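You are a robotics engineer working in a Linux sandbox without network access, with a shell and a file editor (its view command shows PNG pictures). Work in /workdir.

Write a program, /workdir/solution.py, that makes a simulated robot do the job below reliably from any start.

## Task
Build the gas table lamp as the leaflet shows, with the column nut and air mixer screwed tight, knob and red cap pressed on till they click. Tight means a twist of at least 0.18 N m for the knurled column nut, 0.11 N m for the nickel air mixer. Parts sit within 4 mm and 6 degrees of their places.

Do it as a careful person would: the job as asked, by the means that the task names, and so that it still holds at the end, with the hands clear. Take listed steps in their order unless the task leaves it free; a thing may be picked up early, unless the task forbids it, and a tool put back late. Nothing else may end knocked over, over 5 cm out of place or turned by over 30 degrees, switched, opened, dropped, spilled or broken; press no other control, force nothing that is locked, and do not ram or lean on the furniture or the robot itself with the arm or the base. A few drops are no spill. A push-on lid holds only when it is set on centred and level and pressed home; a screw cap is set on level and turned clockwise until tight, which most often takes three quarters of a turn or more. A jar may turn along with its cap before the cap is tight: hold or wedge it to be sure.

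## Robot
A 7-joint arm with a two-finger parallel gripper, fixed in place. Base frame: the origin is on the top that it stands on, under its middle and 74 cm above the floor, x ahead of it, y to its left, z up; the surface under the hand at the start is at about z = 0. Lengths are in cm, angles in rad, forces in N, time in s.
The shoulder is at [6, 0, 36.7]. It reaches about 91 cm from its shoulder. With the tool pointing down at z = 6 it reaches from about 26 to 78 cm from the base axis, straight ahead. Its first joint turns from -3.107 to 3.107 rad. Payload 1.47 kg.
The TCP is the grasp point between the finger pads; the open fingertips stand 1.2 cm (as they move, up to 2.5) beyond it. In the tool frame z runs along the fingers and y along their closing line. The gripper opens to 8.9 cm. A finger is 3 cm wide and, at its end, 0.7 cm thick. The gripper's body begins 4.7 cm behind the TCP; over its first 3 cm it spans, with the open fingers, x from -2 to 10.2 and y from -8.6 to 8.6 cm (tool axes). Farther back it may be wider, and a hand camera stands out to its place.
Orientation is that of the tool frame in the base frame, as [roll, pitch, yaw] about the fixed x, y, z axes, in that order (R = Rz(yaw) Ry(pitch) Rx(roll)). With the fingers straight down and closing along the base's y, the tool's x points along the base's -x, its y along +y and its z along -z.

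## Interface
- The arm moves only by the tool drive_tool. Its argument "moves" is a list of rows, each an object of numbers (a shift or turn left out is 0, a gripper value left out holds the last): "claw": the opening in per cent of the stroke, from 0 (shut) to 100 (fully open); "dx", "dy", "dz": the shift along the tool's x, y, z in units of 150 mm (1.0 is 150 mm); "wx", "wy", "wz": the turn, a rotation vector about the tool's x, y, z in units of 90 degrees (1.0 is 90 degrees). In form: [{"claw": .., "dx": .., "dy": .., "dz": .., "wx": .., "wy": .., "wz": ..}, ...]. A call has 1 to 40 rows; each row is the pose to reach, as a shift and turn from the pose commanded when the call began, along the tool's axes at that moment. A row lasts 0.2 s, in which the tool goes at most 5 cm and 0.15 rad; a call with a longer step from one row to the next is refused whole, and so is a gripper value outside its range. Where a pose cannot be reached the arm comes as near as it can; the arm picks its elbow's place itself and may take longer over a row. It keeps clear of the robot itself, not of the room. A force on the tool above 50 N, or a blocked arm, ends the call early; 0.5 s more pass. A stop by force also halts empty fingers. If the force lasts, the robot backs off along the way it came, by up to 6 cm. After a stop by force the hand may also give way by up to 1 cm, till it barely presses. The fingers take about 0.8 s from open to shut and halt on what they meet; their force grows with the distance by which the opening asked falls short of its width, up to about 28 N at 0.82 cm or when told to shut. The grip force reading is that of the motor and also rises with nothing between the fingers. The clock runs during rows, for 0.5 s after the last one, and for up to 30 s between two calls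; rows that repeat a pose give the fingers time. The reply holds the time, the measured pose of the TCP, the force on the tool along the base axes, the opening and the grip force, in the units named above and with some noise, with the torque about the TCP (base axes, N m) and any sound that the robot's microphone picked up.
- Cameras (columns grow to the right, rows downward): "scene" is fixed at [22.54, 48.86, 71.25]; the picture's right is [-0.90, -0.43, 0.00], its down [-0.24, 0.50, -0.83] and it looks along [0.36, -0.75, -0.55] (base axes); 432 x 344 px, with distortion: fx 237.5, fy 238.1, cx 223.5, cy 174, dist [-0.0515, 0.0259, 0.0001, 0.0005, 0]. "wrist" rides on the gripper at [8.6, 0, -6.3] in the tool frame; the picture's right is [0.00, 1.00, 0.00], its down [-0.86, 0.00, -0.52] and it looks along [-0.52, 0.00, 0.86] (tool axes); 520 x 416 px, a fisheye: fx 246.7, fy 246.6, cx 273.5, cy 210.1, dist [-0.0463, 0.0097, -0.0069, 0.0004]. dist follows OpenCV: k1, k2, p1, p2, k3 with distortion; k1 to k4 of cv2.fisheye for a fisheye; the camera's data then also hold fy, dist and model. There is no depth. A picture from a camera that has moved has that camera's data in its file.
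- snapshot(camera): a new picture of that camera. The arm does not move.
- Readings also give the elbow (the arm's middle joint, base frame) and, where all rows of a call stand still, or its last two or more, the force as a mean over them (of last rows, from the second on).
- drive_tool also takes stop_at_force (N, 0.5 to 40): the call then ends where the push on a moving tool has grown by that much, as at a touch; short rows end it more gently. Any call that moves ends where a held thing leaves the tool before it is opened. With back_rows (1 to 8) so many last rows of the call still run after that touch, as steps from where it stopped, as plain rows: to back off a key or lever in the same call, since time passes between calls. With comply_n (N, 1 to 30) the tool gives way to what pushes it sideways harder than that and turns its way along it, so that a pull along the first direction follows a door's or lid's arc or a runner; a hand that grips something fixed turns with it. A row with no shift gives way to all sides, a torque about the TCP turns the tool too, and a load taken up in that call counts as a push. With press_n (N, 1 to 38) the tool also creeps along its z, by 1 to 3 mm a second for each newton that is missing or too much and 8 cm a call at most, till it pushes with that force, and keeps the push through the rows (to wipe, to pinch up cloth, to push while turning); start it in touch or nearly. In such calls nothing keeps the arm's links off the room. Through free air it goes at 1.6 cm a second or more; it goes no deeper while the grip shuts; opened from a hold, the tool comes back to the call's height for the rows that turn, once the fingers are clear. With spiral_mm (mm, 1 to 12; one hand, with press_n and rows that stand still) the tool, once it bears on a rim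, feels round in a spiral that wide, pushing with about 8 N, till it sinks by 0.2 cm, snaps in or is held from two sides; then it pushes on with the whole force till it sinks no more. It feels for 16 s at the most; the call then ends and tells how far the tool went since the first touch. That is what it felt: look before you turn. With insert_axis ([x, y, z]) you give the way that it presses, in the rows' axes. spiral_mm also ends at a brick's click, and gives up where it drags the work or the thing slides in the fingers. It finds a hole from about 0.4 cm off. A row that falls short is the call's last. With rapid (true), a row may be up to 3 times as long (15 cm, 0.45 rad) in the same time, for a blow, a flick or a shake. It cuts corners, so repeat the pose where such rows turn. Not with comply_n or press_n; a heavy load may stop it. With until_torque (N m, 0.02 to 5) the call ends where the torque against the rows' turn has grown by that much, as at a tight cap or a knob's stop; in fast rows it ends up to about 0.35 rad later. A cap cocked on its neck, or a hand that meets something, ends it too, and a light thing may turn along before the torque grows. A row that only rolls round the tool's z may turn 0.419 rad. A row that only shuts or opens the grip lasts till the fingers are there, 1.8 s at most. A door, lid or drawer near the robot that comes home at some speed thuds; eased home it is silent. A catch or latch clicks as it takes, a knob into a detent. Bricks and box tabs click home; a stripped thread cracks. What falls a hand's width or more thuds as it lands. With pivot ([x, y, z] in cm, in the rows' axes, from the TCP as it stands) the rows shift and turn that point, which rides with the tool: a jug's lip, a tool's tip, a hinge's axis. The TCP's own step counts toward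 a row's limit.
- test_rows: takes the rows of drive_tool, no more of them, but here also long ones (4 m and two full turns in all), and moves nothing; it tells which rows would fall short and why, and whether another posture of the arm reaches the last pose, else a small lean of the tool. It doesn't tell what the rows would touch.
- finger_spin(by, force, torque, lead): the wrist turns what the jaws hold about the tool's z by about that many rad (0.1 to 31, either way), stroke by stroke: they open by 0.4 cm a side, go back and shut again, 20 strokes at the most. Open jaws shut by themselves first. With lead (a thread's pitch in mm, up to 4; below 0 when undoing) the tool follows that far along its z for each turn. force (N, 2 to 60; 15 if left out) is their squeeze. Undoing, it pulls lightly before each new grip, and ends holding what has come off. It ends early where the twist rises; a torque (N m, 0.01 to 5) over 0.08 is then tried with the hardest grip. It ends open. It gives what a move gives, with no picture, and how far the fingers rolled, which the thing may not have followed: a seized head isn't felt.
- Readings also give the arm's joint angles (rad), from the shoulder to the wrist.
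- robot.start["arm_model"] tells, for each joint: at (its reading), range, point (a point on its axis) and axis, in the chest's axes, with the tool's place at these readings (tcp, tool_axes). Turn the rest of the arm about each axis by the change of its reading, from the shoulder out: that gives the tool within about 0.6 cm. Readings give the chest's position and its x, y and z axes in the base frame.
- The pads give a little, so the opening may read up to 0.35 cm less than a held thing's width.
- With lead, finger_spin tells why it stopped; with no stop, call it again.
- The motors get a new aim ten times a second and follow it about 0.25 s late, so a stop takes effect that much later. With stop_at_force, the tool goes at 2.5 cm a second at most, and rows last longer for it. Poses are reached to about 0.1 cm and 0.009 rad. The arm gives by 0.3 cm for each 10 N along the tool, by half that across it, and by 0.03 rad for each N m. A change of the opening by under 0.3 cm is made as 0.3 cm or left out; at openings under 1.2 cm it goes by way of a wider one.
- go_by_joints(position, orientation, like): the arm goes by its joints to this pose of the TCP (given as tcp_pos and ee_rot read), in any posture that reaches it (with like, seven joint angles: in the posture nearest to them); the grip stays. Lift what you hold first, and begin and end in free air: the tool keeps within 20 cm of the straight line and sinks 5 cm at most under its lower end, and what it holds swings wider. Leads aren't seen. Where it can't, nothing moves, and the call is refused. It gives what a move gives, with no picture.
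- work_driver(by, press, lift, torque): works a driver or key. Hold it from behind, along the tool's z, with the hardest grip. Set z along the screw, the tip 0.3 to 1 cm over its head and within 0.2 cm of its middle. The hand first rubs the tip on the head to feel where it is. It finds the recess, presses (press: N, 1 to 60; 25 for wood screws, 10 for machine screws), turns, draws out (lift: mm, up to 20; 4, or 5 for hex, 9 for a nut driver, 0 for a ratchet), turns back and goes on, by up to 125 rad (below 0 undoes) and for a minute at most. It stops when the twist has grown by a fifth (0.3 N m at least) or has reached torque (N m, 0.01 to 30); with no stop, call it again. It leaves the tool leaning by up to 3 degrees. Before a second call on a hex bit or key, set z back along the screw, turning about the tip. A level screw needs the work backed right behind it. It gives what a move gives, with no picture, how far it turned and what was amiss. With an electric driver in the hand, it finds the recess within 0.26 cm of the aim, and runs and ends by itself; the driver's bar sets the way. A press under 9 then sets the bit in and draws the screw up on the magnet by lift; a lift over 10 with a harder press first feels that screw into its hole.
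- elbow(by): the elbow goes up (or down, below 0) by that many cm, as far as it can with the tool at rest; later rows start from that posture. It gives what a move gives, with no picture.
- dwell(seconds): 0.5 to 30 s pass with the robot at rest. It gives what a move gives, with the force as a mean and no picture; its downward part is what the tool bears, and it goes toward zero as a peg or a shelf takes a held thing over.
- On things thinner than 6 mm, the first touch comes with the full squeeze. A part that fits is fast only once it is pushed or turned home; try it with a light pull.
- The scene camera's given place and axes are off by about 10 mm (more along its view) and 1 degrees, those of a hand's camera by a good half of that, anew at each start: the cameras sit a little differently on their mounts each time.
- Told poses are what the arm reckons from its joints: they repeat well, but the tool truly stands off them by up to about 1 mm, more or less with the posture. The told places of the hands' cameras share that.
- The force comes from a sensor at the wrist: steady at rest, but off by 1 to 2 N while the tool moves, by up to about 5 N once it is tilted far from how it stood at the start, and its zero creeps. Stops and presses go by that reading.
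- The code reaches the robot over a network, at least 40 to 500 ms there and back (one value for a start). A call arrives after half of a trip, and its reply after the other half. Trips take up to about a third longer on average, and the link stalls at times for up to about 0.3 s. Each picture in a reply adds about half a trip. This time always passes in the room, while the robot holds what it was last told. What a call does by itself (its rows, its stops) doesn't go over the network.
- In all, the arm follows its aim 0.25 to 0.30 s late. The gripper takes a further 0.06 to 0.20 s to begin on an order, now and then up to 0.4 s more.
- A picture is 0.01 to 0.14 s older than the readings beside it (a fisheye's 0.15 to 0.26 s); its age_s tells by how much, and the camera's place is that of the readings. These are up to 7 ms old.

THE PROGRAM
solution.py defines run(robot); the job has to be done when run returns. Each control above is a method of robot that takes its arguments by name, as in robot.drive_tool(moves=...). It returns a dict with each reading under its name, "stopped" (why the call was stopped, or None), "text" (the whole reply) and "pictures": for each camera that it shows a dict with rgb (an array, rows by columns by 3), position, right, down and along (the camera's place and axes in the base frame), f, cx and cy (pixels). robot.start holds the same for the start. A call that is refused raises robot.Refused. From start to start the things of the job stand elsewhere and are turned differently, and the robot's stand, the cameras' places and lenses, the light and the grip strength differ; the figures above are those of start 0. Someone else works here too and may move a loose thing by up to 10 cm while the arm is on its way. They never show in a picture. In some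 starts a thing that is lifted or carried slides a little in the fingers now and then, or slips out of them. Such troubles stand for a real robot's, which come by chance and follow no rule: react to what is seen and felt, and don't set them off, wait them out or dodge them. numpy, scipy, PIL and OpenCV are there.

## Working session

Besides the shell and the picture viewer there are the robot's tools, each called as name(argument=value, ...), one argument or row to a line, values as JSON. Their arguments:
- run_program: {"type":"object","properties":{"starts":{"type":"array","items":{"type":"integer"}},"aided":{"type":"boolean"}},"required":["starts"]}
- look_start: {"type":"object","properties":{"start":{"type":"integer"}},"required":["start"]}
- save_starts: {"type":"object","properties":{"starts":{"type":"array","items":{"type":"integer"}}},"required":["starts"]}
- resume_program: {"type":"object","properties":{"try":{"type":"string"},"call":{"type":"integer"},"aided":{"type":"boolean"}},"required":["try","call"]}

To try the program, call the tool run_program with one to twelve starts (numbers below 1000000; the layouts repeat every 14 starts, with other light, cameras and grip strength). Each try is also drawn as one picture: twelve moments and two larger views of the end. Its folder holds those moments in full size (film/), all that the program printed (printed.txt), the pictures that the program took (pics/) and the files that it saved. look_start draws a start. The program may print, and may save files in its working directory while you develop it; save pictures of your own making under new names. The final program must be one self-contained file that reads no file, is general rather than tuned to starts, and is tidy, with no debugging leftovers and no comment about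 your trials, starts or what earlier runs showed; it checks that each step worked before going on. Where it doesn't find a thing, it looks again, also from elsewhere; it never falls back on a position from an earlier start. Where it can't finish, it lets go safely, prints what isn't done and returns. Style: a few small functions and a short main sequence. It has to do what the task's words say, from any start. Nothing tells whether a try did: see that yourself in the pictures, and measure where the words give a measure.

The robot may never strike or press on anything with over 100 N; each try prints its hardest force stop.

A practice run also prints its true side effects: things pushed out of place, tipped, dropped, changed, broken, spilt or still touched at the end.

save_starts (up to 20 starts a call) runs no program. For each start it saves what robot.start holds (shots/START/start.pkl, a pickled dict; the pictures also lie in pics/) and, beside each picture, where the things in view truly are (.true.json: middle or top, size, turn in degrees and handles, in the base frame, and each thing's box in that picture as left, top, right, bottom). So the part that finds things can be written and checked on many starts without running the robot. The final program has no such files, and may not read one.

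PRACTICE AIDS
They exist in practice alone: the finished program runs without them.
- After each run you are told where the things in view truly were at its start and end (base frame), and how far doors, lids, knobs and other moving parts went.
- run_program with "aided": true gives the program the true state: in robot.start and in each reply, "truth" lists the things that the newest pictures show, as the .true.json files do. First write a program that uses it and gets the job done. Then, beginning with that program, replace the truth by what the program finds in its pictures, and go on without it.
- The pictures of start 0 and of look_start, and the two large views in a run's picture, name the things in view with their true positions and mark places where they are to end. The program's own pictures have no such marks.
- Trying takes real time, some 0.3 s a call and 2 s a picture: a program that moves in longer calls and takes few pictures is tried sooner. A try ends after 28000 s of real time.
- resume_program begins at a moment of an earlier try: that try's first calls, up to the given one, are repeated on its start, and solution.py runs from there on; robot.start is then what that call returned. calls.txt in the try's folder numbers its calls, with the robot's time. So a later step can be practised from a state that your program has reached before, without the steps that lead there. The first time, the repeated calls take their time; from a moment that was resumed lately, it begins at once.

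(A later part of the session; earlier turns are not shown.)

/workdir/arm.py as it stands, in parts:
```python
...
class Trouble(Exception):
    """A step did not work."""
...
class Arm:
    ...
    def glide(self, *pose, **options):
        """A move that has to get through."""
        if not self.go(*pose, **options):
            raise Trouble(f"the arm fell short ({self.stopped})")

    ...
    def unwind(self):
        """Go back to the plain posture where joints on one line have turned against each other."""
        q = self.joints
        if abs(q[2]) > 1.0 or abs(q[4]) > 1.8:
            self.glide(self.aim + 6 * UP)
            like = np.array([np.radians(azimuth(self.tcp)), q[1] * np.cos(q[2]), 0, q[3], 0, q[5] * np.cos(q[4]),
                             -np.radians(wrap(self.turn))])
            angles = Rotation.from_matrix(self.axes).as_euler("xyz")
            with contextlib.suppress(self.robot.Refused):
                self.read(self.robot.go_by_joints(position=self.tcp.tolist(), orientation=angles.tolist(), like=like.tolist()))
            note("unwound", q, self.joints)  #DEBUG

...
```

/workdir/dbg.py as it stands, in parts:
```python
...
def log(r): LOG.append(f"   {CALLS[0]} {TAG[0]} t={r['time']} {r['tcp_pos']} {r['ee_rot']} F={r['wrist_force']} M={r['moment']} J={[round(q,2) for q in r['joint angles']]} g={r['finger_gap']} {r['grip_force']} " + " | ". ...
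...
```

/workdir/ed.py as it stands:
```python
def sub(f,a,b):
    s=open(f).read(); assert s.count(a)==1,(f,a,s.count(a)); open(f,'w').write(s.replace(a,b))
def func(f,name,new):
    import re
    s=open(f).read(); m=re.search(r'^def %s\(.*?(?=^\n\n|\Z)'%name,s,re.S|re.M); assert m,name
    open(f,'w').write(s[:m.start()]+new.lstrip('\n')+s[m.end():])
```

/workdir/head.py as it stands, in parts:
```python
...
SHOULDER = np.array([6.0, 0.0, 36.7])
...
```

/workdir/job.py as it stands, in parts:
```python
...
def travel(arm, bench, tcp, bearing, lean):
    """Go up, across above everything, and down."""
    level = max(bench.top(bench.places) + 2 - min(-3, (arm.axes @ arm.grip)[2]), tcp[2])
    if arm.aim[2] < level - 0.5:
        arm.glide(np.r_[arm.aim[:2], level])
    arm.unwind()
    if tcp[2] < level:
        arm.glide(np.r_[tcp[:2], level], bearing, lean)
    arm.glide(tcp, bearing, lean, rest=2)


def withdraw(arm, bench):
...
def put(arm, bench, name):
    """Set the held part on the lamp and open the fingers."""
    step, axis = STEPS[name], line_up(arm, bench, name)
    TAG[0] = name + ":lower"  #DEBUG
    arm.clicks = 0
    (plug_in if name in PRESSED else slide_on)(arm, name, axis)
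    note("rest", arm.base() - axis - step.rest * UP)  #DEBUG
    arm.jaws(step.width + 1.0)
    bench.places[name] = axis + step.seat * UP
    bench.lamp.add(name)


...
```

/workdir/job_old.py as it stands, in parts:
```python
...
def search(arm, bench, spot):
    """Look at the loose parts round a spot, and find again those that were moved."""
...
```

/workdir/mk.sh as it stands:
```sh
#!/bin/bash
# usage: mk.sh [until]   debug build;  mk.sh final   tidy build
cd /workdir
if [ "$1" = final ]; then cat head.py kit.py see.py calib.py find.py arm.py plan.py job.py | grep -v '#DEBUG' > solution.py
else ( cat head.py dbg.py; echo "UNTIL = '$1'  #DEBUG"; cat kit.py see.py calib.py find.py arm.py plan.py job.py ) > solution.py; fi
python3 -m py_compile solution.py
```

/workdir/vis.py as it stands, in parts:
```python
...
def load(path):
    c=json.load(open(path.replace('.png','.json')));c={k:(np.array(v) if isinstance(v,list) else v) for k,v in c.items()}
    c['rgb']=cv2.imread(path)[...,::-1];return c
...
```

View /workdir/runs/024_start61/film.png

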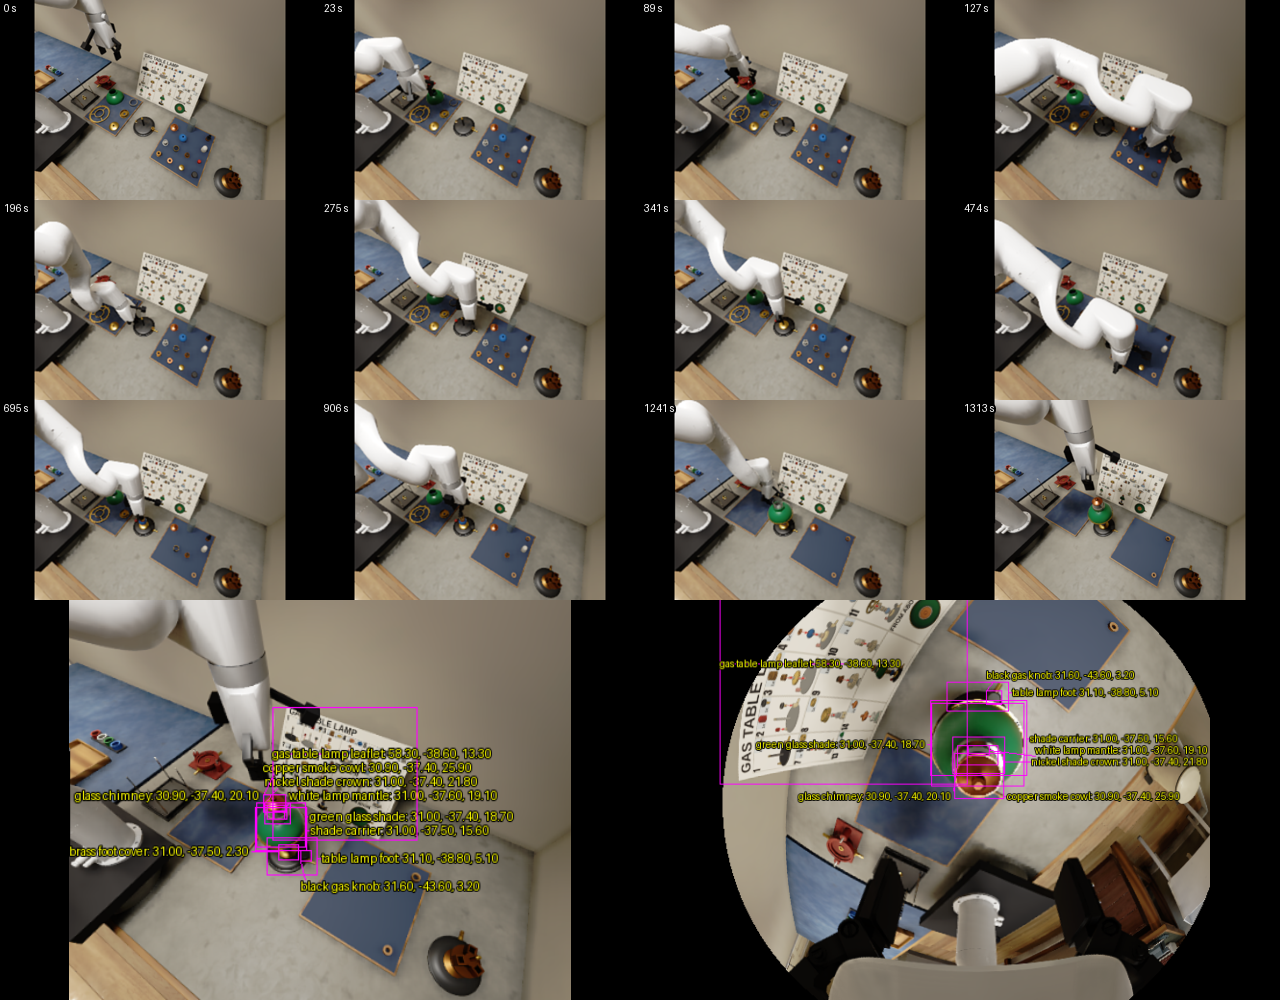

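```bash
cd /workdir && ./mk.sh chimney && python3 - <<'EOF'
import json,glob
for f in sorted(glob.glob('/workdir/runs/024_start61/pics/*wrist.json'))[84:112]:
    j=json.load(open(f)); print(f.split('/')[-1], j['position'], [round(x,2) for x in j['along']])
EOF
```

```text
424_wrist.json [34.69, -73.04, 25.33] [-0.04, 0.12, -0.99]
427_wrist.json [37.11, -78.07, 20.57] [-0.05, 0.11, -0.99]
437_wrist.json [34.82, -73.03, 25.3] [-0.05, 0.11, -0.99]
441_wrist.json [43.13, -69.74, 25.32] [-0.05, 0.11, -0.99]
445_wrist.json [26.42, -76.46, 25.3] [-0.04, 0.12, -0.99]
448_wrist.json [19.74, -69.43, 29.55] [0.51, 0.1, -0.86]
450_wrist.json [35.5, -74.25, 29.56] [-0.19, 0.48, -0.86]
452_wrist.json [43.85, -59.99, 29.57] [-0.44, -0.27, -0.86]
455_wrist.json [32.11, -63.39, 22.34] [-0.2, 0.47, -0.86]
458_wrist.json [36.11, -72.41, 17.24] [-0.2, 0.48, -0.86]
466_wrist.json [30.14, -36.71, 29.58] [-0.29, 0.43, -0.85]
468_wrist.json [35.88, -44.69, 29.21] [-0.29, 0.43, -0.85]
475_wrist.json [35.7, -44.78, 32.49] [-0.28, 0.43, -0.85]
478_wrist.json [33.38, -13.53, 20.45] [-0.62, 0.29, -0.73]
486_wrist.json [33.39, -13.53, 20.44] [-0.62, 0.29, -0.73]
489_wrist.json [31.78, -12.02, 11.33] [-0.62, 0.29, -0.73]
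497_wrist.json [30.02, -36.51, 31.05] [-0.38, 0.57, -0.73]
499_wrist.json [36.33, -45.46, 30.68] [-0.38, 0.57, -0.73]
506_wrist.json [35.67, -44.54, 33.46] [-0.29, 0.43, -0.86]
509_wrist.json [42.32, -61.67, 22.91] [-0.23, 0.39, -0.89]
511_wrist.json [47.26, -69.49, 22.8] [-0.23, 0.39, -0.89]
519_wrist.json [29.9, -36.66, 40.44] [-0.25, 0.38, -0.89]
521_wrist.json [35.38, -44.26, 40.54] [-0.25, 0.38, -0.89]
532_wrist.json [35.6, -44.5, 37.01] [-0.29, 0.43, -0.86]
535_wrist.json [39.74, -8.01, 22.32] [-0.51, 0.11, -0.85]
538_wrist.json [46.75, -9.31, 18.76] [-0.51, 0.11, -0.85]
545_wrist.json [30.04, -36.51, 41.03] [-0.29, 0.43, -0.85]
547_wrist.json [35.81, -44.61, 41.01] [-0.29, 0.43, -0.86]
```

run_program(
  starts=[61,53],
  aided=true,
)

```text
start 61: the program ran to its end; ended at 1124 s after 452 calls; force stops 0; side effects: none; picture: runs/025_start61/film.png
truly, at the start (base frame, cm): table lamp foot middle [31.1, -38.9, 5.1], turned -85.0 degrees; brass foot cover middle [21.3, -22.3, 1.6], turned -88.0 degrees; bronze spindle middle [21.3, -54.0, 1.9], turned -90.0 degrees; blue china ball middle [35.4, -61.2, 2.4], turned -90.0 degrees; copper collar middle [21.3, -60.6, 1.4], turned -90.0 degrees; air shutter ring middle [28.3, -60.6, 1.7], turned -90.0 degrees; blued mixing tube middle [42.3, -73.8, 3.3], turned -90.0 degrees; pierced gallery middle [31.3, -21.9, 1.8], turned -88.0 degrees; bronze burner head middle [28.3, -67.2, 1.9], turned -90.0 degrees; white lamp mantle middle [35.3, -73.8, 3.4], turned -90.0 degrees; shade carrier middle [23.2, -7.9, 1.5], turned -88.0 degrees; glass chimney middle [43.0, -62.6, 5.9], turned -90.0 degrees; green glass shade middle [38.4, -7.4, 4.3], turned -88.0 degrees; nickel shade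 crown middle [41.3, -21.6, 1.5], turned -88.0 degrees; copper smoke cowl middle [38.8, -54.0, 2.5], turned -90.0 degrees; knurled column nut middle [21.3, -67.2, 2.2], turned -90.0 degrees
truly, at the end (base frame, cm): table lamp foot middle [31.1, -38.9, 5.1], turned -85.0 degrees; brass foot cover middle [31.0, -37.5, 2.3], turned -91.0 degrees; blue china ball middle [31.0, -37.5, 6.5], turned 28.0 degrees; pierced gallery middle [31.0, -37.5, 15.5], turned -103.0 degrees; white lamp mantle middle [31.1, -37.6, 19.1], turned -148.0 degrees; shade carrier middle [31.0, -37.5, 15.6], turned -119.0 degrees; glass chimney middle [43.0, -62.6, 5.9], turned -90.0 degrees; green glass shade middle [38.4, -7.4, 4.3], turned -88.0 degrees; nickel shade crown middle [41.3, -21.6, 1.5], turned -88.0 degrees; copper smoke cowl middle [38.8, -54.0, 2.5], turned -90.0 degrees; black gas knob middle [31.6, -43.6, 3.2], turned -71.0 degrees; red test point cap middle [30.5, -32.3, 3.0], turned -80.0 degrees; gas table lamp leaflet middle [58.3, -38.6, 13.3], turned -90.0 degrees; lamp shade parts board middle [31.0, -13.1, 0.5], turned -88.0 degrees; lamp burner parts board middle [31.8, -64.0, 1.0], turned -90.0 degrees

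start 53: the program ran to its end; ended at 1067 s after 455 calls; force stops 0; side effects: none; picture: runs/025_start53/film.png
truly, at the start (base frame, cm): table lamp foot middle [30.6, -38.4, 5.1], turned -87.0 degrees; brass foot cover middle [21.1, -21.5, 1.6], turned -90.0 degrees; bronze spindle middle [20.9, -54.5, 1.9], turned -92.0 degrees; blue china ball middle [34.8, -62.1, 2.4], turned -92.0 degrees; copper collar middle [20.7, -61.1, 1.4], turned -92.0 degrees; air shutter ring middle [27.7, -61.3, 1.7], turned -92.0 degrees; blued mixing tube middle [41.3, -74.9, 3.3], turned -92.0 degrees; pierced gallery middle [31.1, -21.4, 1.8], turned -90.0 degrees; bronze burner head middle [27.5, -67.9, 1.9], turned -92.0 degrees; white lamp mantle middle [34.3, -74.7, 3.4], turned -92.0 degrees; shade carrier middle [23.5, -7.2, 1.5], turned -90.0 degrees; glass chimney middle [42.3, -63.7, 5.9], turned -92.0 degrees; green glass shade middle [38.7, -7.1, 4.3], turned -90.0 degrees; nickel shade crown middle [41.1, -21.4, 1.5], turned -90.0 degrees; copper smoke cowl middle [38.4, -55.0, 2.5], turned -92.0 degrees; knurled column nut middle [20.5, -67.7, 2.2], turned -92.0 degrees
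truly, at the end (base frame, cm): table lamp foot middle [30.6, -38.4, 5.1], turned -87.0 degrees; brass foot cover middle [30.5, -37.0, 2.3], turned -85.0 degrees; blue china ball middle [30.5, -37.0, 6.5], turned 27.0 degrees; pierced gallery middle [30.5, -37.0, 15.5], turned -108.0 degrees; white lamp mantle middle [30.5, -37.0, 19.1], turned -149.0 degrees; shade carrier middle [30.5, -37.0, 15.6], turned -114.0 degrees; glass chimney middle [42.3, -63.7, 5.9], turned -92.0 degrees; green glass shade middle [38.7, -7.1, 4.3], turned -90.0 degrees; nickel shade crown middle [41.1, -21.4, 1.5], turned -90.0 degrees; copper smoke cowl middle [38.4, -55.0, 2.5], turned -92.0 degrees; black gas knob middle [30.8, -43.2, 3.2], turned -72.0 degrees; gas table lamp leaflet middle [57.3, -38.1, 13.3], turned -91.0 degrees; lamp shade parts board middle [31.1, -12.6, 0.5], turned -90.0 degrees; lamp burner parts board middle [31.1, -64.8, 1.0], turned -92.0 degrees
gallery: it slipped out of the fingers
```

```bash
cd /workdir && sed -n '420,500p' runs/024_start61/calls.txt | awk '{printf "%s:%s%s ", $1,$2,substr($4,1,1)}'; python3 - <<'EOF'
import cv2,numpy as np
ims=[]
for k in (424,427,437,455,458,478):
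    im=cv2.imread(f'/workdir/runs/024_start61/pics/{k}_wrist.png'); cv2.putText(im,str(k),(3,14),0,.5,(0,255,255),1); ims.append(im)
cv2.imwrite('/tmp/a.png',np.vstack([np.hstack(ims[:3]),np.hstack(ims[3:])]))
EOF
echo; grep -E 'mantle:(pick|check)|carrier:(pick|gripped)' runs/025_start61/log.txt | sed -E 's/ M=\[[^]]*\]//; s/ F=\[[^]]*\]//' | cut -c1-220
```

```text
420:1067.2d 421:1067.5s 422:1069.6d 423:1069.9s 424:1072.1d 425:1073.3d 426:1078.7d 427:1079.7d 428:1081.2d 429:1083.8d 430:1084.1s 431:1087.3d 432:1089.2d 433:1089.5s 434:1091.4d 435:1092.9d 436:1093.9d 437:1095.7d 438:1097.5d 439:1098.6d 440:1100.4d 441:1100.6s 442:1102.5d 443:1104.4d 444:1104.8s 445:1107.4d 446:1109.2d 447:1111.2d 448:1113.8d 449:1116.0d 450:1118.2d 451:1118.5s 452:1120.6d 453:1120.9s 454:1125.8d 455:1130.9d 456:1132.0d 457:1133.6d 458:1136.6d 459:1138.4d 460:1138.8s 461:1141.3d 462:1143.1d 463:1143.4s 464:1145.4d 465:1145.7s 466:1149.3d 467:1151.2d 468:1153.1d 469:1155.4d 470:1157.5d 471:1160.3d 472:1161.7d 473:1162.0s 474:1164.0d 475:1164.4s 476:1169.2d 477:1170.5d 478:1171.8d 479:1173.0d 480:1178.1d 481:1179.1d 482:1180.3d 483:1182.5d 484:1184.2d 485:1184.4s 486:1188.1d 487:1190.1d 488:1190.3s 489:1192.0d 490:1193.5d 491:1193.7s 492:1196.7d 493:1198.5d 494:1200.5d 495:1202.7d 496:1204.8d 497:1207.4d 498:1207.7s 499:1209.8d 500:1210.1s 
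* 404 mantle:pick grip 0.00 24 room 1.58
   405 mantle:pick t=1033.4 [31.12, -37.54, 23.18] [-3.14, -0.002, -0.983] J=[-1.75, 0.09, 0.78, 2.25, -0.09, 0.82, 0.07] g=8.88 0.0 
   406 mantle:pick t=1035.9 [32.85, -68.24, 23.18] [3.136, -0.415, -1.192] J=[-1.53, 0.79, 0.46, 1.4, -0.51, 0.64, 0.28] g=8.88 0.0 
   407 mantle:pick t=1037.5 [32.84, -68.15, 16.0] [3.136, -0.417, -1.19] J=[-1.49, 0.89, 0.38, 1.42, -0.55, 0.5, 0.32] g=8.88 0.1 
   409 mantle:pick t=1039.9 [35.12, -73.22, 16.0] [3.14, -0.419, -1.19] J=[-1.4, 1.12, 0.38, 1.0, -0.49, 0.68, 0.22] g=3.93 0.0 
   410 mantle:pick t=1041.5 [35.1, -73.25, 11.18] [3.14, -0.419, -1.19] J=[-1.38, 1.21, 0.35, 0.96, -0.5, 0.61, 0.22] g=3.93 0.1 
* 411 mantle:pick there mantle 1.56 mantle 1.56 chimney 1.19 mantle 1.12
   412 mantle:pick t=1046.2 [35.16, -73.33, 4.46] [3.14, -0.419, -1.19] J=[-1.36, 1.39, 0.36, 0.83, -0.54, 0.57, 0.23] g=3.93 0.1 
   413 mantle:pick t=1048.1 [35.2, -73.32, 3.96] [3.14, -0.419, -1.19] J=[-1.36, 1.4, 0.36, 0.81, -0.54, 0.57, 0.22] g=3.93 0.0 
   414 mantle:pick t=1049.5 [35.2, -73.32, 3.96] [3.14, -0.419, -1.19] J=[-1.36, 1.4, 0.36, 0.81, -0.54, 0.57, 0.22] g=2.68 28.2 
* 414 mantle:pick gap 2.68 grip [-0.78  0.02  3.  ]
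   425 mantle:check t=1072.6 [31.44, -37.15, 26.13] [3.14, -0.415, -2.202] J=[-0.99, -0.02, 0.18, 2.31, -0.55, 0.85, 1.76] g=3.72 0.0 
   426 mantle:check t=1074.8 [31.44, -37.2, 27.1] [-3.14, -0.005, -2.201] J=[-1.05, 0.0, 0.08, 2.21, -0.01, 0.93, 1.24] g=4.0 0.0 
* 427 mantle:check over seat 0.17 0.96 0 [([16.6, 21.6], 0)]
* 427 shade carrier:pick grip 0.00 -12 room 1.11
   428 shade carrier:pick t=1079.6 [24.63, -9.35, 26.52] [3.141, 0.211, -0.431] J=[-0.5, -0.71, 0.03, 2.79, 0.01, 1.27, -0.04] g=8.88 0.0 
   429 shade carrier:pick t=1081.5 [24.6, -9.45, 15.99] [-3.14, 0.211, -0.435] J=[-0.49, -0.42, 0.03, 2.96, 0.01, 0.81, -0.04] g=8.88 0.0 
   431 shade carrier:pick t=1083.7 [24.88, -8.73, 16.02] [-3.14, 0.211, -0.435] J=[-0.47, -0.42, 0.04, 2.96, 0.03, 0.81, -0.02] g=7.09 0.0 
   432 shade carrier:pick t=1085.6 [23.02, -7.86, 6.88] [3.138, 0.209, -0.435] J=[-0.48, 0.01, 0.05, 3.04, -0.01, 0.3, 0.01] g=7.09 0.1 
* 433 shade carrier:pick there shade carrier 1.10 shade carrier 1.10 shade carrier 1.13
   434 shade carrier:pick t=1088.5 [23.09, -7.85, 4.09] [3.138, 0.209, -0.435] J=[-0.47, 0.19, 0.02, 3.0, -0.06, 0.15, 0.05] g=7.09 0.0 
   435 shade carrier:pick t=1090.3 [23.1, -7.86, 3.59] [3.138, 0.209, -0.435] J=[-0.46, 0.23, 0.01, 3.0, -0.07, 0.13, 0.05] g=7.09 0.0 
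   436 shade carrier:pick t=1092.2 [23.1, -7.85, 3.6] [3.14, 0.209, -0.435] J=[-0.46, 0.23, 0.01, 3.0, -0.07, 0.13, 0.05] g=5.88 27.2 
* 436 shade carrier:pick gap 5.88 grip [0.72 0.02 2.61]
   437 shade carrier:gripped t=1094.4 [23.03, -7.89, 7.61] [3.138, 0.209, -0.435] J=[-0.48, -0.04, 0.05, 3.04, 0.0, 0.35, 0.0] g=5.88 27.2 
```

View /tmp/a.png

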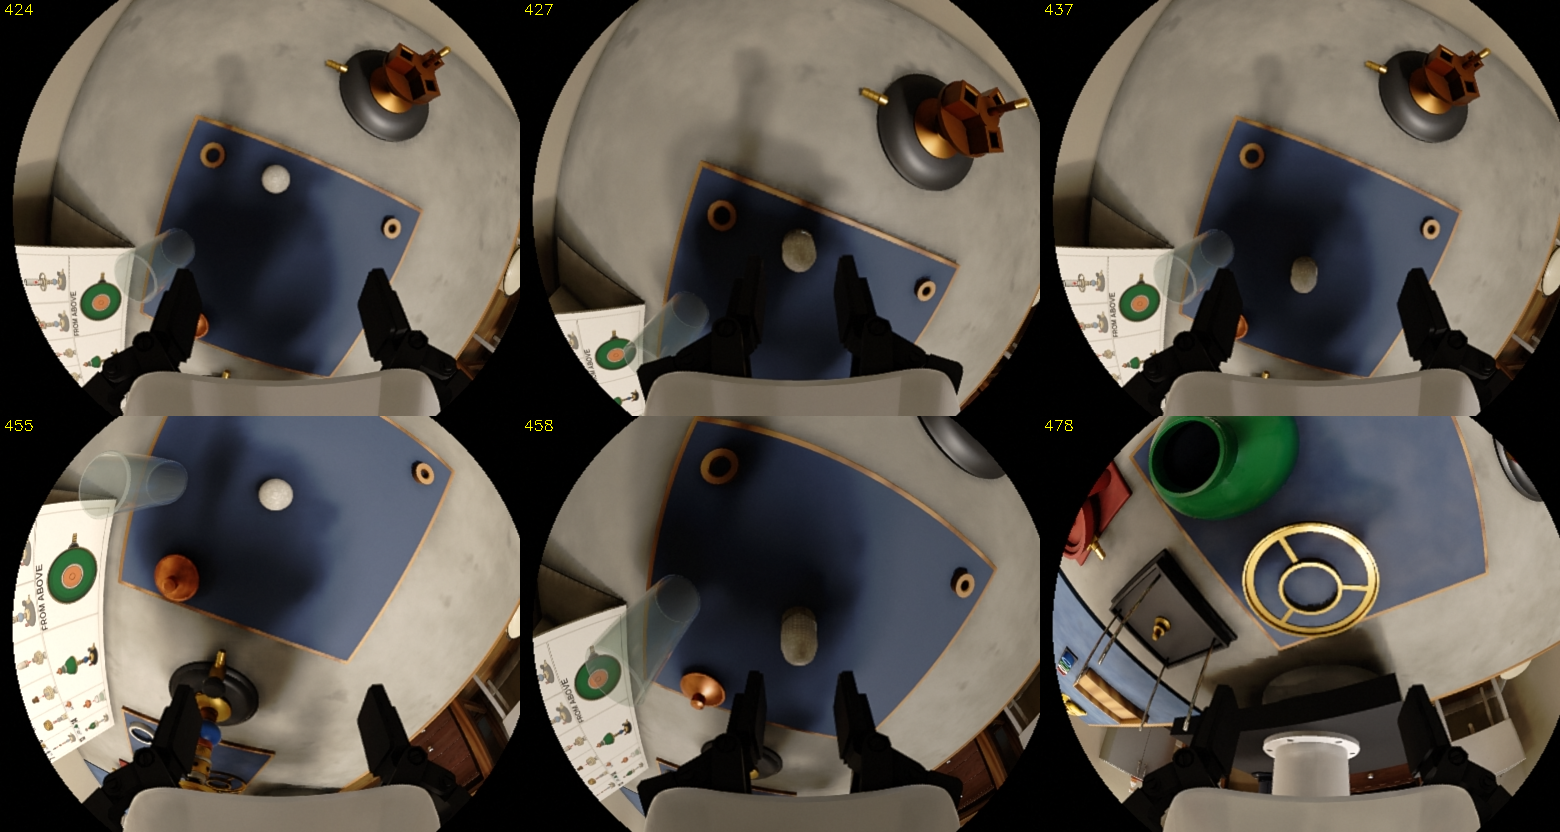

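```bash
cd /workdir && python3 - <<'EOF'
import glob
P=[f.split('/')[-1] for f in sorted(glob.glob('/workdir/runs/024_start61/pics/*wrist.json'))]
C=[l.split() for l in open('/workdir/runs/024_start61/calls.txt')]
S=[c for c in C if c[-1]=='snapshot']
print(len(P),len(S),P[:3])
for p,s in zip(P[::-1],S[::-1]):
    if p[:3] in('475','478','486','489'): print(p,s)
print([c for c in C if c[-1] not in('snapshot','drive_tool')])
EOF
grep -h -i 'blocked' runs/*/log.txt | sed -E 's/ M=\[[^]]*\]//' | cut -c1-260 | head -20
```

```text
123 122 ['000_wrist.json', '003_wrist.json', '005_wrist.json']
489_wrist.json ['444', '1104.8', 's', 'snapshot']
486_wrist.json ['441', '1100.6', 's', 'snapshot']
478_wrist.json ['433', '1089.5', 's', 'snapshot']
475_wrist.json ['430', '1084.1', 's', 'snapshot']
[['193', '433.6', 's', 'go_by_joints'], ['234', '566.3', 's', 'finger_spin'], ['239', '579.0', 's', 'go_by_joints'], ['243', '659.6', 's', 'finger_spin'], ['269', '765.4', 's', 'finger_spin'], ['274', '778.1', 's', 'go_by_joints'], ['278', '815.2', 's', 'finger_spin']]
```

```bash
cd /workdir && cat > solution.py <<'EOF'
def run(robot):
    print(robot.start["text"])
    print(robot.start.get("arm_model") and [j["range"] for j in robot.start["arm_model"]["joints"]])
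    robot.snapshot(camera="scene")
EOF
```

```text
(no output)
```

resume_program(
  try="024_start61",
  call=435,
  aided=true,
)

```text
start 61: the program crashed; ended at 1093 s after 0 calls; force stops 0; side effects: none; picture: runs/026_start61/film.png
truly, at the start (base frame, cm): table lamp foot middle [31.1, -38.9, 5.1], turned -85.0 degrees; brass foot cover middle [21.3, -22.3, 1.6], turned -88.0 degrees; bronze spindle middle [21.3, -54.0, 1.9], turned -90.0 degrees; blue china ball middle [35.4, -61.2, 2.4], turned -90.0 degrees; copper collar middle [21.3, -60.6, 1.4], turned -90.0 degrees; air shutter ring middle [28.3, -60.6, 1.7], turned -90.0 degrees; blued mixing tube middle [42.3, -73.8, 3.3], turned -90.0 degrees; pierced gallery middle [31.3, -21.9, 1.8], turned -88.0 degrees; bronze burner head middle [28.3, -67.2, 1.9], turned -90.0 degrees; white lamp mantle middle [35.3, -73.8, 3.4], turned -90.0 degrees; shade carrier middle [23.2, -7.9, 1.5], turned -88.0 degrees; glass chimney middle [43.0, -62.6, 5.9], turned -90.0 degrees; green glass shade middle [38.4, -7.4, 4.3], turned -88.0 degrees; nickel shade crown middle [41.3, -21.6, 1.5], turned -88.0 degrees; copper smoke cowl middle [38.8, -54.0, 2.5], turned -90.0 degrees; knurled column nut middle [21.3, -67.2, 2.2], turned -90.0 degrees
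truly, at the end (base frame, cm): table lamp foot middle [31.1, -38.8, 5.1], turned -85.0 degrees; brass foot cover middle [31.0, -37.5, 2.3], turned -90.0 degrees; blue china ball middle [31.0, -37.4, 6.5], turned 28.0 degrees; pierced gallery middle [31.0, -37.5, 15.5], turned -104.0 degrees; white lamp mantle middle [31.0, -37.6, 19.1], turned -81.0 degrees; shade carrier middle [23.2, -7.9, 1.5], turned -88.0 degrees; glass chimney middle [43.0, -62.6, 5.9], turned -90.0 degrees; green glass shade middle [38.4, -7.4, 4.3], turned -88.0 degrees; nickel shade crown middle [41.3, -21.6, 1.5], turned -88.0 degrees; copper smoke cowl middle [38.8, -54.0, 2.5], turned -90.0 degrees; black gas knob middle [31.6, -43.6, 3.2], turned -71.0 degrees; red test point cap middle [30.5, -32.3, 3.0], turned -80.0 degrees; lamp shade parts board middle [31.0, -13.1, 0.5], turned -88.0 degrees; lantern plinth middle [26.8, 11.0, 6.9], turned -90.0 degrees; gas governor body middle [45.8, 11.0, 3.2], turned -90.0 degrees
time: 1092.9
tcp_pos: [23.72, -8.35, 10.21]
ee_rot: [-3.138, 0.213, -0.433]
wrist_force: [-0.1, -0.6, -0.5]
moment: [0.05, -0.06, -0.01]
finger_gap: 7.09
grip_force: 0.1
joint angles: [-1.103, -0.229, 0.784, 3.012, 0.361, 0.536, -0.248]
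elbow: [7.89, 4.39, 66.1]
joints allow a turn about the tool's z of: [0.524, -2.967]
chest position: [-0.0, 0.01, 36.7]
chest axes: [[1.0, 0.0, 0.0], [0.0, 1.0, 0.0], [0.0, 0.0, 1.0]]
stops so far: 1
stopped in row 4: the arm was blocked (arm near the robot's body); the commanded pose is now the measured one
Traceback (most recent call last):
  File "solution.py", line 3, in run
    print(robot.start.get("arm_model") and [j["range"] for j in robot.start["arm_model"]["joints"]])
                                                                ~~~~~~~~~~~~~~~~~~~~~~~~^^^^^^^^^^
KeyError: 'joints'
```

```bash
cd /workdir && ./mk.sh final && python3 - <<'EOF'
import glob,re
for f in sorted(glob.glob('/workdir/runs/0[12]*/log.txt')):
    if int(f.split('/')[-2][:3])<17: continue
    out=[]
    for tag in ('foot cover','gallery','shade carrier'):
        J=[eval(re.search(r'J=(\[[^]]*\])',l)[1]) for l in open(f) if re.search(tag+':(pick|gripped)',l) and 'J=' in l]
        J=[j for j in J if j[3]>2.55]
        if J:
            m=max(J,key=lambda j:abs(j[2])); out.append(f'{tag[-5:]} first {J[0][1:4]} max {m[1:4]}')
    print(f.split('/')[-2],' | '.join(out))
EOF
```

```text
018_start12 cover first [-0.4, -0.41, 2.96] max [-0.33, -0.42, 2.91] | llery first [-0.64, 0.41, 2.89] max [-0.09, 0.51, 2.69] | rrier first [-0.72, -0.11, 2.8] max [-0.05, -0.18, 3.07]
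018_start13 cover first [-0.38, -0.24, 2.97] max [-0.38, -0.24, 2.97] | llery first [-0.66, 0.45, 2.89] max [-0.14, 0.61, 2.73] | rrier first [-0.71, -0.04, 2.79] max [-0.06, -0.08, 3.06]
018_start16 cover first [-0.42, -0.55, 2.96] max [-0.38, -0.56, 2.93] | llery first [-0.65, 0.46, 2.89] max [-0.13, 0.63, 2.71] | rrier first [-0.71, 0.1, 2.79] max [-0.43, 0.12, 2.96]
018_start19 cover first [-0.4, 0.43, 2.96] max [-0.36, 0.45, 2.93] | llery first [-0.65, 0.43, 2.89] max [-0.13, 0.6, 2.72] | rrier first [-0.71, -0.04, 2.8] max [-0.43, -0.09, 2.97]
018_start3 cover first [-0.4, 0.33, 2.97] max [-0.4, 0.33, 2.97] | llery first [-0.63, 0.36, 2.89] max [-0.15, 0.48, 2.76] | rrier first [-0.73, 0.13, 2.8] max [-0.43, 0.16, 2.96]
018_start7 cover first [-0.39, -0.34, 2.97] max [-0.39, -0.35, 2.97] | llery first [-0.64, 0.41, 2.89] max [-0.17, 0.55, 2.75] | rrier first [-0.72, 0.08, 2.8] max [-0.43, 0.1, 2.97]
019_start20 cover first [-0.41, -0.5, 2.96] max [-0.4, -0.52, 2.95] | llery first [-0.64, 0.41, 2.89] max [-0.14, 0.5, 2.73] | rrier first [-0.72, 0.16, 2.8] max [-0.43, 0.19, 2.96]
019_start22 cover first [-0.38, -0.01, 2.98] max [-0.38, -0.01, 2.98] | llery first [-0.68, 0.53, 2.89] max [-0.14, 0.7, 2.72] | rrier first [-0.78, 0.44, 2.78] max [-0.01, 0.68, 3.06]
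019_start23 cover first [-0.39, -0.25, 2.97] max [-0.39, -0.25, 2.97] | llery first [-0.62, 0.31, 2.89] max [-0.21, 0.37, 2.81] | rrier first [-0.88, 0.64, 2.78] max [-0.59, 0.87, 2.94]
019_start24 cover first [-0.38, -0.09, 2.97] max [-0.38, -0.09, 2.97] | llery first [-0.69, 0.55, 2.89] max [-0.21, 1.06, 2.71] | rrier first [-0.71, 0.12, 2.8] max [-0.42, 0.14, 2.96]
019_start25 cover first [-0.38, -0.0, 2.97] max [0.1, 0.04, 2.96] | llery first [-0.71, 0.62, 2.88] max [-0.19, 0.88, 2.74] | rrier first [-0.72, 0.11, 2.8] max [-0.43, 0.12, 2.97]
019_start28 
019_start29 cover first [-0.38, -0.11, 2.97] max [-0.38, -0.11, 2.97] | llery first [-0.68, 0.55, 2.88] max [-0.17, 0.72, 2.74] | rrier first [-0.72, 0.16, 2.8] max [-0.42, 0.19, 2.96]
019_start31 cover first [-0.41, 0.49, 2.96] max [-0.59, 1.0, 2.92] | llery first [-0.66, 0.47, 2.89] max [-0.17, 0.64, 2.76] | rrier first [-1.06, 0.83, 2.74] max [-0.86, 1.17, 2.89]
019_start32 cover first [-0.39, -0.3, 2.97] max [-0.39, -0.32, 2.97] | llery first [-0.63, -0.31, 2.89] max [-0.22, -0.4, 2.82] | rrier first [-0.72, -0.17, 2.8] max [-0.07, -0.46, 3.05]
019_start33 cover first [-0.38, 0.05, 2.97] max [-0.38, 0.05, 2.97] | llery first [-0.69, 0.57, 2.88] max [-0.15, 0.77, 2.72] | rrier first [-0.71, 0.07, 2.79] max [-0.04, 0.08, 3.05]
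020_start22 
020_start28 
020_start31 
020_start7 
021_start28 
021_start29 cover first [-0.39, -0.34, 2.97] max [-0.4, -0.35, 2.97] | llery first [-0.67, 0.49, 2.89] max [-0.16, 0.67, 2.74] | rrier first [-0.72, 0.12, 2.8] max [-0.43, 0.14, 2.96]
021_start34 cover first [-0.38, 0.02, 2.97] max [-0.38, 0.02, 2.97] | llery first [-0.65, 0.43, 2.89] max [-0.14, 0.56, 2.73] | rrier first [-0.71, 0.14, 2.79] max [-0.42, 0.17, 2.96]
021_start35 cover first [-0.4, -0.39, 2.96] max [-0.4, -0.39, 2.96] | llery first [-0.67, 0.53, 2.88] max [-0.18, 0.68, 2.76] | rrier first [-0.72, 0.13, 2.79] max [-0.43, 0.16, 2.96]
021_start36 cover first [-0.41, -0.46, 2.97] max [-0.35, -0.47, 2.92] | llery first [-0.68, 0.54, 2.88] max [-0.14, 0.72, 2.72] | rrier first [-0.71, 0.03, 2.79] max [-0.43, 0.04, 2.96]
021_start37 
021_start38 cover first [-0.43, 0.58, 2.96] max [-0.43, 0.58, 2.96] | llery first [-0.68, 0.58, 2.88] max [-0.17, 0.75, 2.74] | rrier first [-0.72, 0.09, 2.8] max [-0.43, 0.11, 2.97]
021_start39 cover first [-0.39, -0.29, 2.97] max [-0.39, -0.29, 2.97] | llery first [-0.65, 0.43, 2.89] max [-0.14, 0.57, 2.74] | rrier first [-0.71, 0.07, 2.79] max [0.23, 0.08, 3.0]
021_start40 cover first [-0.38, -0.08, 2.97] max [-0.3, -0.09, 2.91] | llery first [-0.68, 0.52, 2.89] max [-0.1, 0.68, 2.69] | rrier first [-0.71, 0.07, 2.8] max [-0.41, 0.08, 2.96]
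021_start41 cover first [-0.38, -0.24, 2.97] max [-0.34, -0.25, 2.94] | llery first [-0.69, 0.59, 2.88] max [-0.16, 0.78, 2.73] | rrier first [-0.71, 0.07, 2.79] max [-0.06, 0.1, 3.07]
022_start22 
022_start28 
022_start35 
022_start37 
023_start42 cover first [-0.41, -0.45, 2.97] max [-0.41, -0.45, 2.97] | llery first [-0.67, 0.5, 2.89] max [-0.15, 0.63, 2.74] | rrier first [-0.72, 0.09, 2.8] max [-0.43, 0.11, 2.96]
023_start43 cover first [-0.4, 0.39, 2.96] max [-0.4, 0.39, 2.96] | llery first [-0.68, 0.54, 2.88] max [-0.16, 0.7, 2.73] | rrier first [-0.72, 0.15, 2.8] max [-0.43, 0.18, 2.96]
023_start44 cover first [-0.38, -0.09, 2.97] max [-0.34, -0.1, 2.94] | llery first [-0.69, 0.57, 2.88] max [-0.14, 0.76, 2.71] | rrier first [-0.71, 0.06, 2.79] max [-0.42, 0.07, 2.96]
023_start45 cover first [-0.4, -0.35, 2.96] max [-0.4, -0.36, 2.96] | llery first [-0.64, 0.41, 2.89] max [-0.16, 0.5, 2.76] | rrier first [-0.72, 0.14, 2.79] max [-0.42, 0.17, 2.96]
023_start46 cover first [-0.41, -0.44, 2.96] max [-0.41, -0.46, 2.96] | llery first [-0.62, -0.31, 2.89] max [-0.21, -0.41, 2.82] | rrier first [-0.72, -0.08, 2.8] max [-0.06, -0.35, 3.05]
023_start47 cover first [-0.46, -0.71, 2.95] max [-0.42, -0.74, 2.92] | llery first [-0.69, 0.58, 2.88] max [-0.15, 0.76, 2.73] | rrier first [-0.71, 0.07, 2.79] max [-0.43, 0.1, 2.96]
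023_start48 cover first [-0.38, 0.21, 2.97] max [-0.37, 0.22, 2.96] | llery first [-0.64, 0.37, 2.89] max [-0.13, 0.47, 2.73] | rrier first [-0.72, 0.14, 2.79] max [-0.42, 0.18, 2.96]
023_start49 cover first [-0.44, -0.66, 2.95] max [-0.45, -0.67, 2.95] | llery first [-0.67, 0.47, 2.89] max [-0.16, 0.61, 2.75] | rrier first [-0.72, 0.12, 2.8] max [-0.43, 0.14, 2.96]
023_start50 cover first [-0.4, -0.36, 2.97] max [-0.34, -0.37, 2.92] | llery first [-0.67, 0.51, 2.88] max [-0.14, 0.67, 2.72] | rrier first [-0.71, 0.05, 2.79] max [-0.05, 0.07, 3.06]
023_start51 cover first [-0.46, -0.72, 2.95] max [-0.46, -0.72, 2.95] | llery first [-0.63, 0.33, 2.89] max [-0.21, 0.4, 2.81] | rrier first [-0.86, 0.6, 2.78] max [-0.58, 0.83, 2.94]
025_start53 cover first [-0.45, 0.68, 2.95] max [-0.6, 1.03, 2.92] | llery first [-0.72, 0.63, 2.88] max [-0.22, 1.0, 2.73] | rrier first [-0.81, -0.51, 2.78] max [-0.09, -1.11, 3.05]
025_start61 cover first [-0.46, -0.71, 2.95] max [-0.42, -0.72, 2.92] | llery first [-0.68, 0.56, 2.88] max [-0.14, 0.75, 2.72] | rrier first [-0.71, 0.03, 2.79] max [0.01, 0.05, 3.04]
```

```bash
cd /workdir && cat > x.py <<'EOF'
from ed import *
sub('job.py','''        arm.glide(np.r_[tcp[:2], level], bearing, lean)
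    arm.glide(tcp, bearing, lean, rest=2)
''','''        arm.glide(np.r_[tcp[:2], level], bearing, lean)
        arm.unwind()
    arm.glide(tcp, bearing, lean, rest=2)
''')
sub('arm.py','''        q = self.joints
        if abs(q[2]) > 1.0 or abs(q[4]) > 1.8:
''','''        q, near_column = self.joints, np.hypot(*(self.tcp - SHOULDER)[:2]) < 23
        if abs(q[2]) > (0.3 if near_column else 1.0) or abs(q[4]) > 1.8:
''')
EOF
python3 x.py; python3 - <<'EOF'
import glob,re,numpy as np
# distance of the first folded carrier pose from the shoulder, and how often the second unwind would fire
for f in sorted(glob.glob('/workdir/runs/02[135]*/log.txt')):
    L=[l for l in open(f) if 'shade carrier:pick' in l and 'J=' in l]
    R=[(eval(re.search(r't=\S+ (\[[^]]*\])',l)[1]),eval(re.search(r'J=(\[[^]]*\])',l)[1])) for l in L]
    R=[r for r in R if r[1][3]>2.55]
    if R: print(f.split('/')[-2][-2:], round(float(np.hypot(R[0][0][0]-6,R[0][0][1])),1), sum('unwound' in l for l in open(f)), end='; ')
EOF
./mk.sh spindle && python3 - <<'EOF'
from ed import *
sub('solution.py','''    arm.clicks = 0
    (plug_in''','''    arm.clicks = 0
    FAILS[name] = FAILS.get(name, 0) + 1
    if FAILS[name] <= 2: raise Trouble("test")
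    (plug_in''')
open('solution.py','a').write('\nFAILS = {}\n')
EOF
```

```text
29 21.0 4; 34 21.3 2; 35 21.2 3; 36 20.8 3; 38 21.0 2; 39 21.2 3; 40 22.6 2; 41 20.9 4; 42 20.9 3; 43 21.2 2; 44 20.8 2; 45 21.2 3; 46 20.9 3; 47 20.8 3; 48 21.1 2; 49 21.1 3; 50 20.8 3; 51 17.2 3; 53 21.0 4; 61 20.8 3; 
```

run_program(
  starts=[0,9],
  aided=true,
)

```text
start 0: the program ran to its end; ended at 610 s after 286 calls; force stops 1, the hardest at 50 N; side effects: none; picture: runs/027_start0/film.png
truly, at the start (base frame, cm): table lamp foot middle [33.2, -40.5, 5.1], turned -91.0 degrees; brass foot cover middle [19.0, -22.6, 1.6], turned -97.0 degrees; bronze spindle middle [19.2, -53.7, 1.9], turned -90.0 degrees; blue china ball middle [33.3, -61.0, 2.4], turned -90.0 degrees; copper collar middle [19.2, -60.3, 1.4], turned -90.0 degrees; air shutter ring middle [26.2, -60.3, 1.7], turned -90.0 degrees; blued mixing tube middle [40.1, -73.6, 3.3], turned -90.0 degrees; pierced gallery middle [29.0, -23.7, 1.8], turned -97.0 degrees; bronze burner head middle [26.2, -66.9, 1.9], turned -90.0 degrees; white lamp mantle middle [33.1, -73.6, 3.4], turned -90.0 degrees; shade carrier middle [23.1, -8.6, 1.5], turned -97.0 degrees; glass chimney middle [40.9, -62.4, 5.9], turned -90.0 degrees; green glass shade middle [38.2, -10.4, 4.3], turned -97.0 degrees; nickel shade crown middle [38.9, -24.9, 1.5], turned -97.0 degrees; copper smoke cowl middle [36.7, -53.8, 2.5], turned -90.0 degrees; knurled column nut middle [19.2, -66.9, 2.2], turned -90.0 degrees
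truly, at the end (base frame, cm): table lamp foot middle [33.2, -40.5, 5.1], turned -91.0 degrees; brass foot cover middle [33.2, -39.1, 2.3], turned -89.0 degrees; bronze spindle middle [19.2, -53.7, 1.9], turned -90.0 degrees; blue china ball middle [33.3, -61.0, 2.4], turned -90.0 degrees; copper collar middle [19.2, -60.3, 1.4], turned -90.0 degrees; air shutter ring middle [26.2, -60.3, 1.7], turned -90.0 degrees; pierced gallery middle [29.0, -23.7, 1.8], turned -97.0 degrees; bronze burner head middle [26.2, -66.9, 1.9], turned -90.0 degrees; white lamp mantle middle [33.1, -73.6, 3.4], turned -90.0 degrees; shade carrier middle [23.1, -8.6, 1.5], turned -97.0 degrees; glass chimney middle [40.9, -62.4, 5.9], turned -90.0 degrees; green glass shade middle [38.2, -10.4, 4.3], turned -97.0 degrees; nickel shade crown middle [38.9, -24.9, 1.5], turned -97.0 degrees; copper smoke cowl middle [36.7, -53.8, 2.5], turned -90.0 degrees; knurled column nut middle [19.2, -66.9, 2.2], turned -90.0 degrees; nickel air mixer middle [26.2, -53.7, 2.3], turned -90.0 degrees
red cap: test
red cap: test
knob: test
knob: test
foot cover: test
foot cover: test

start 9: the program ran to its end; ended at 501 s after 271 calls; force stops 0; side effects: none; picture: runs/027_start9/film.png
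truly, at the start (base frame, cm): table lamp foot middle [25.8, -40.0, 5.1], turned -93.0 degrees; brass foot cover middle [16.8, -22.8, 1.6], turned -90.0 degrees; bronze spindle middle [16.3, -54.0, 1.9], turned -90.0 degrees; blue china ball middle [30.4, -61.2, 2.4], turned -90.0 degrees; copper collar middle [16.3, -60.6, 1.4], turned -90.0 degrees; air shutter ring middle [23.3, -60.6, 1.7], turned -90.0 degrees; blued mixing tube middle [37.3, -73.8, 3.3], turned -90.0 degrees; pierced gallery middle [26.8, -22.8, 1.8], turned -90.0 degrees; bronze burner head middle [23.3, -67.2, 1.9], turned -90.0 degrees; white lamp mantle middle [30.3, -73.8, 3.4], turned -90.0 degrees; shade carrier middle [19.2, -8.5, 1.5], turned -90.0 degrees; glass chimney middle [38.0, -62.6, 5.9], turned -90.0 degrees; green glass shade middle [34.4, -8.5, 4.3], turned -90.0 degrees; nickel shade crown middle [36.8, -22.8, 1.5], turned -90.0 degrees; copper smoke cowl middle [33.8, -54.0, 2.5], turned -90.0 degrees; knurled column nut middle [16.3, -67.2, 2.2], turned -90.0 degrees
truly, at the end (base frame, cm): table lamp foot middle [25.8, -40.0, 5.1], turned -93.0 degrees; brass foot cover middle [25.8, -38.6, 2.3], turned -89.0 degrees; bronze spindle middle [16.3, -54.0, 1.9], turned -90.0 degrees; blue china ball middle [30.4, -61.2, 2.4], turned -90.0 degrees; copper collar middle [16.3, -60.6, 1.4], turned -90.0 degrees; air shutter ring middle [23.3, -60.6, 1.7], turned -90.0 degrees; pierced gallery middle [26.8, -22.8, 1.8], turned -90.0 degrees; bronze burner head middle [23.3, -67.2, 1.9], turned -90.0 degrees; white lamp mantle middle [30.3, -73.8, 3.4], turned -90.0 degrees; shade carrier middle [19.2, -8.5, 1.5], turned -90.0 degrees; glass chimney middle [38.0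, -62.6, 5.9], turned -90.0 degrees; green glass shade middle [34.4, -8.5, 4.3], turned -90.0 degrees; nickel shade crown middle [36.8, -22.8, 1.5], turned -90.0 degrees; copper smoke cowl middle [33.8, -54.0, 2.5], turned -90.0 degrees; knurled column nut middle [16.3, -67.2, 2.2], turned -90.0 degrees; nickel air mixer middle [23.3, -54.0, 2.3], turned -90.0 degrees
red cap: test
red cap: test
knob: test
knob: test
foot cover: test
foot cover: test
```

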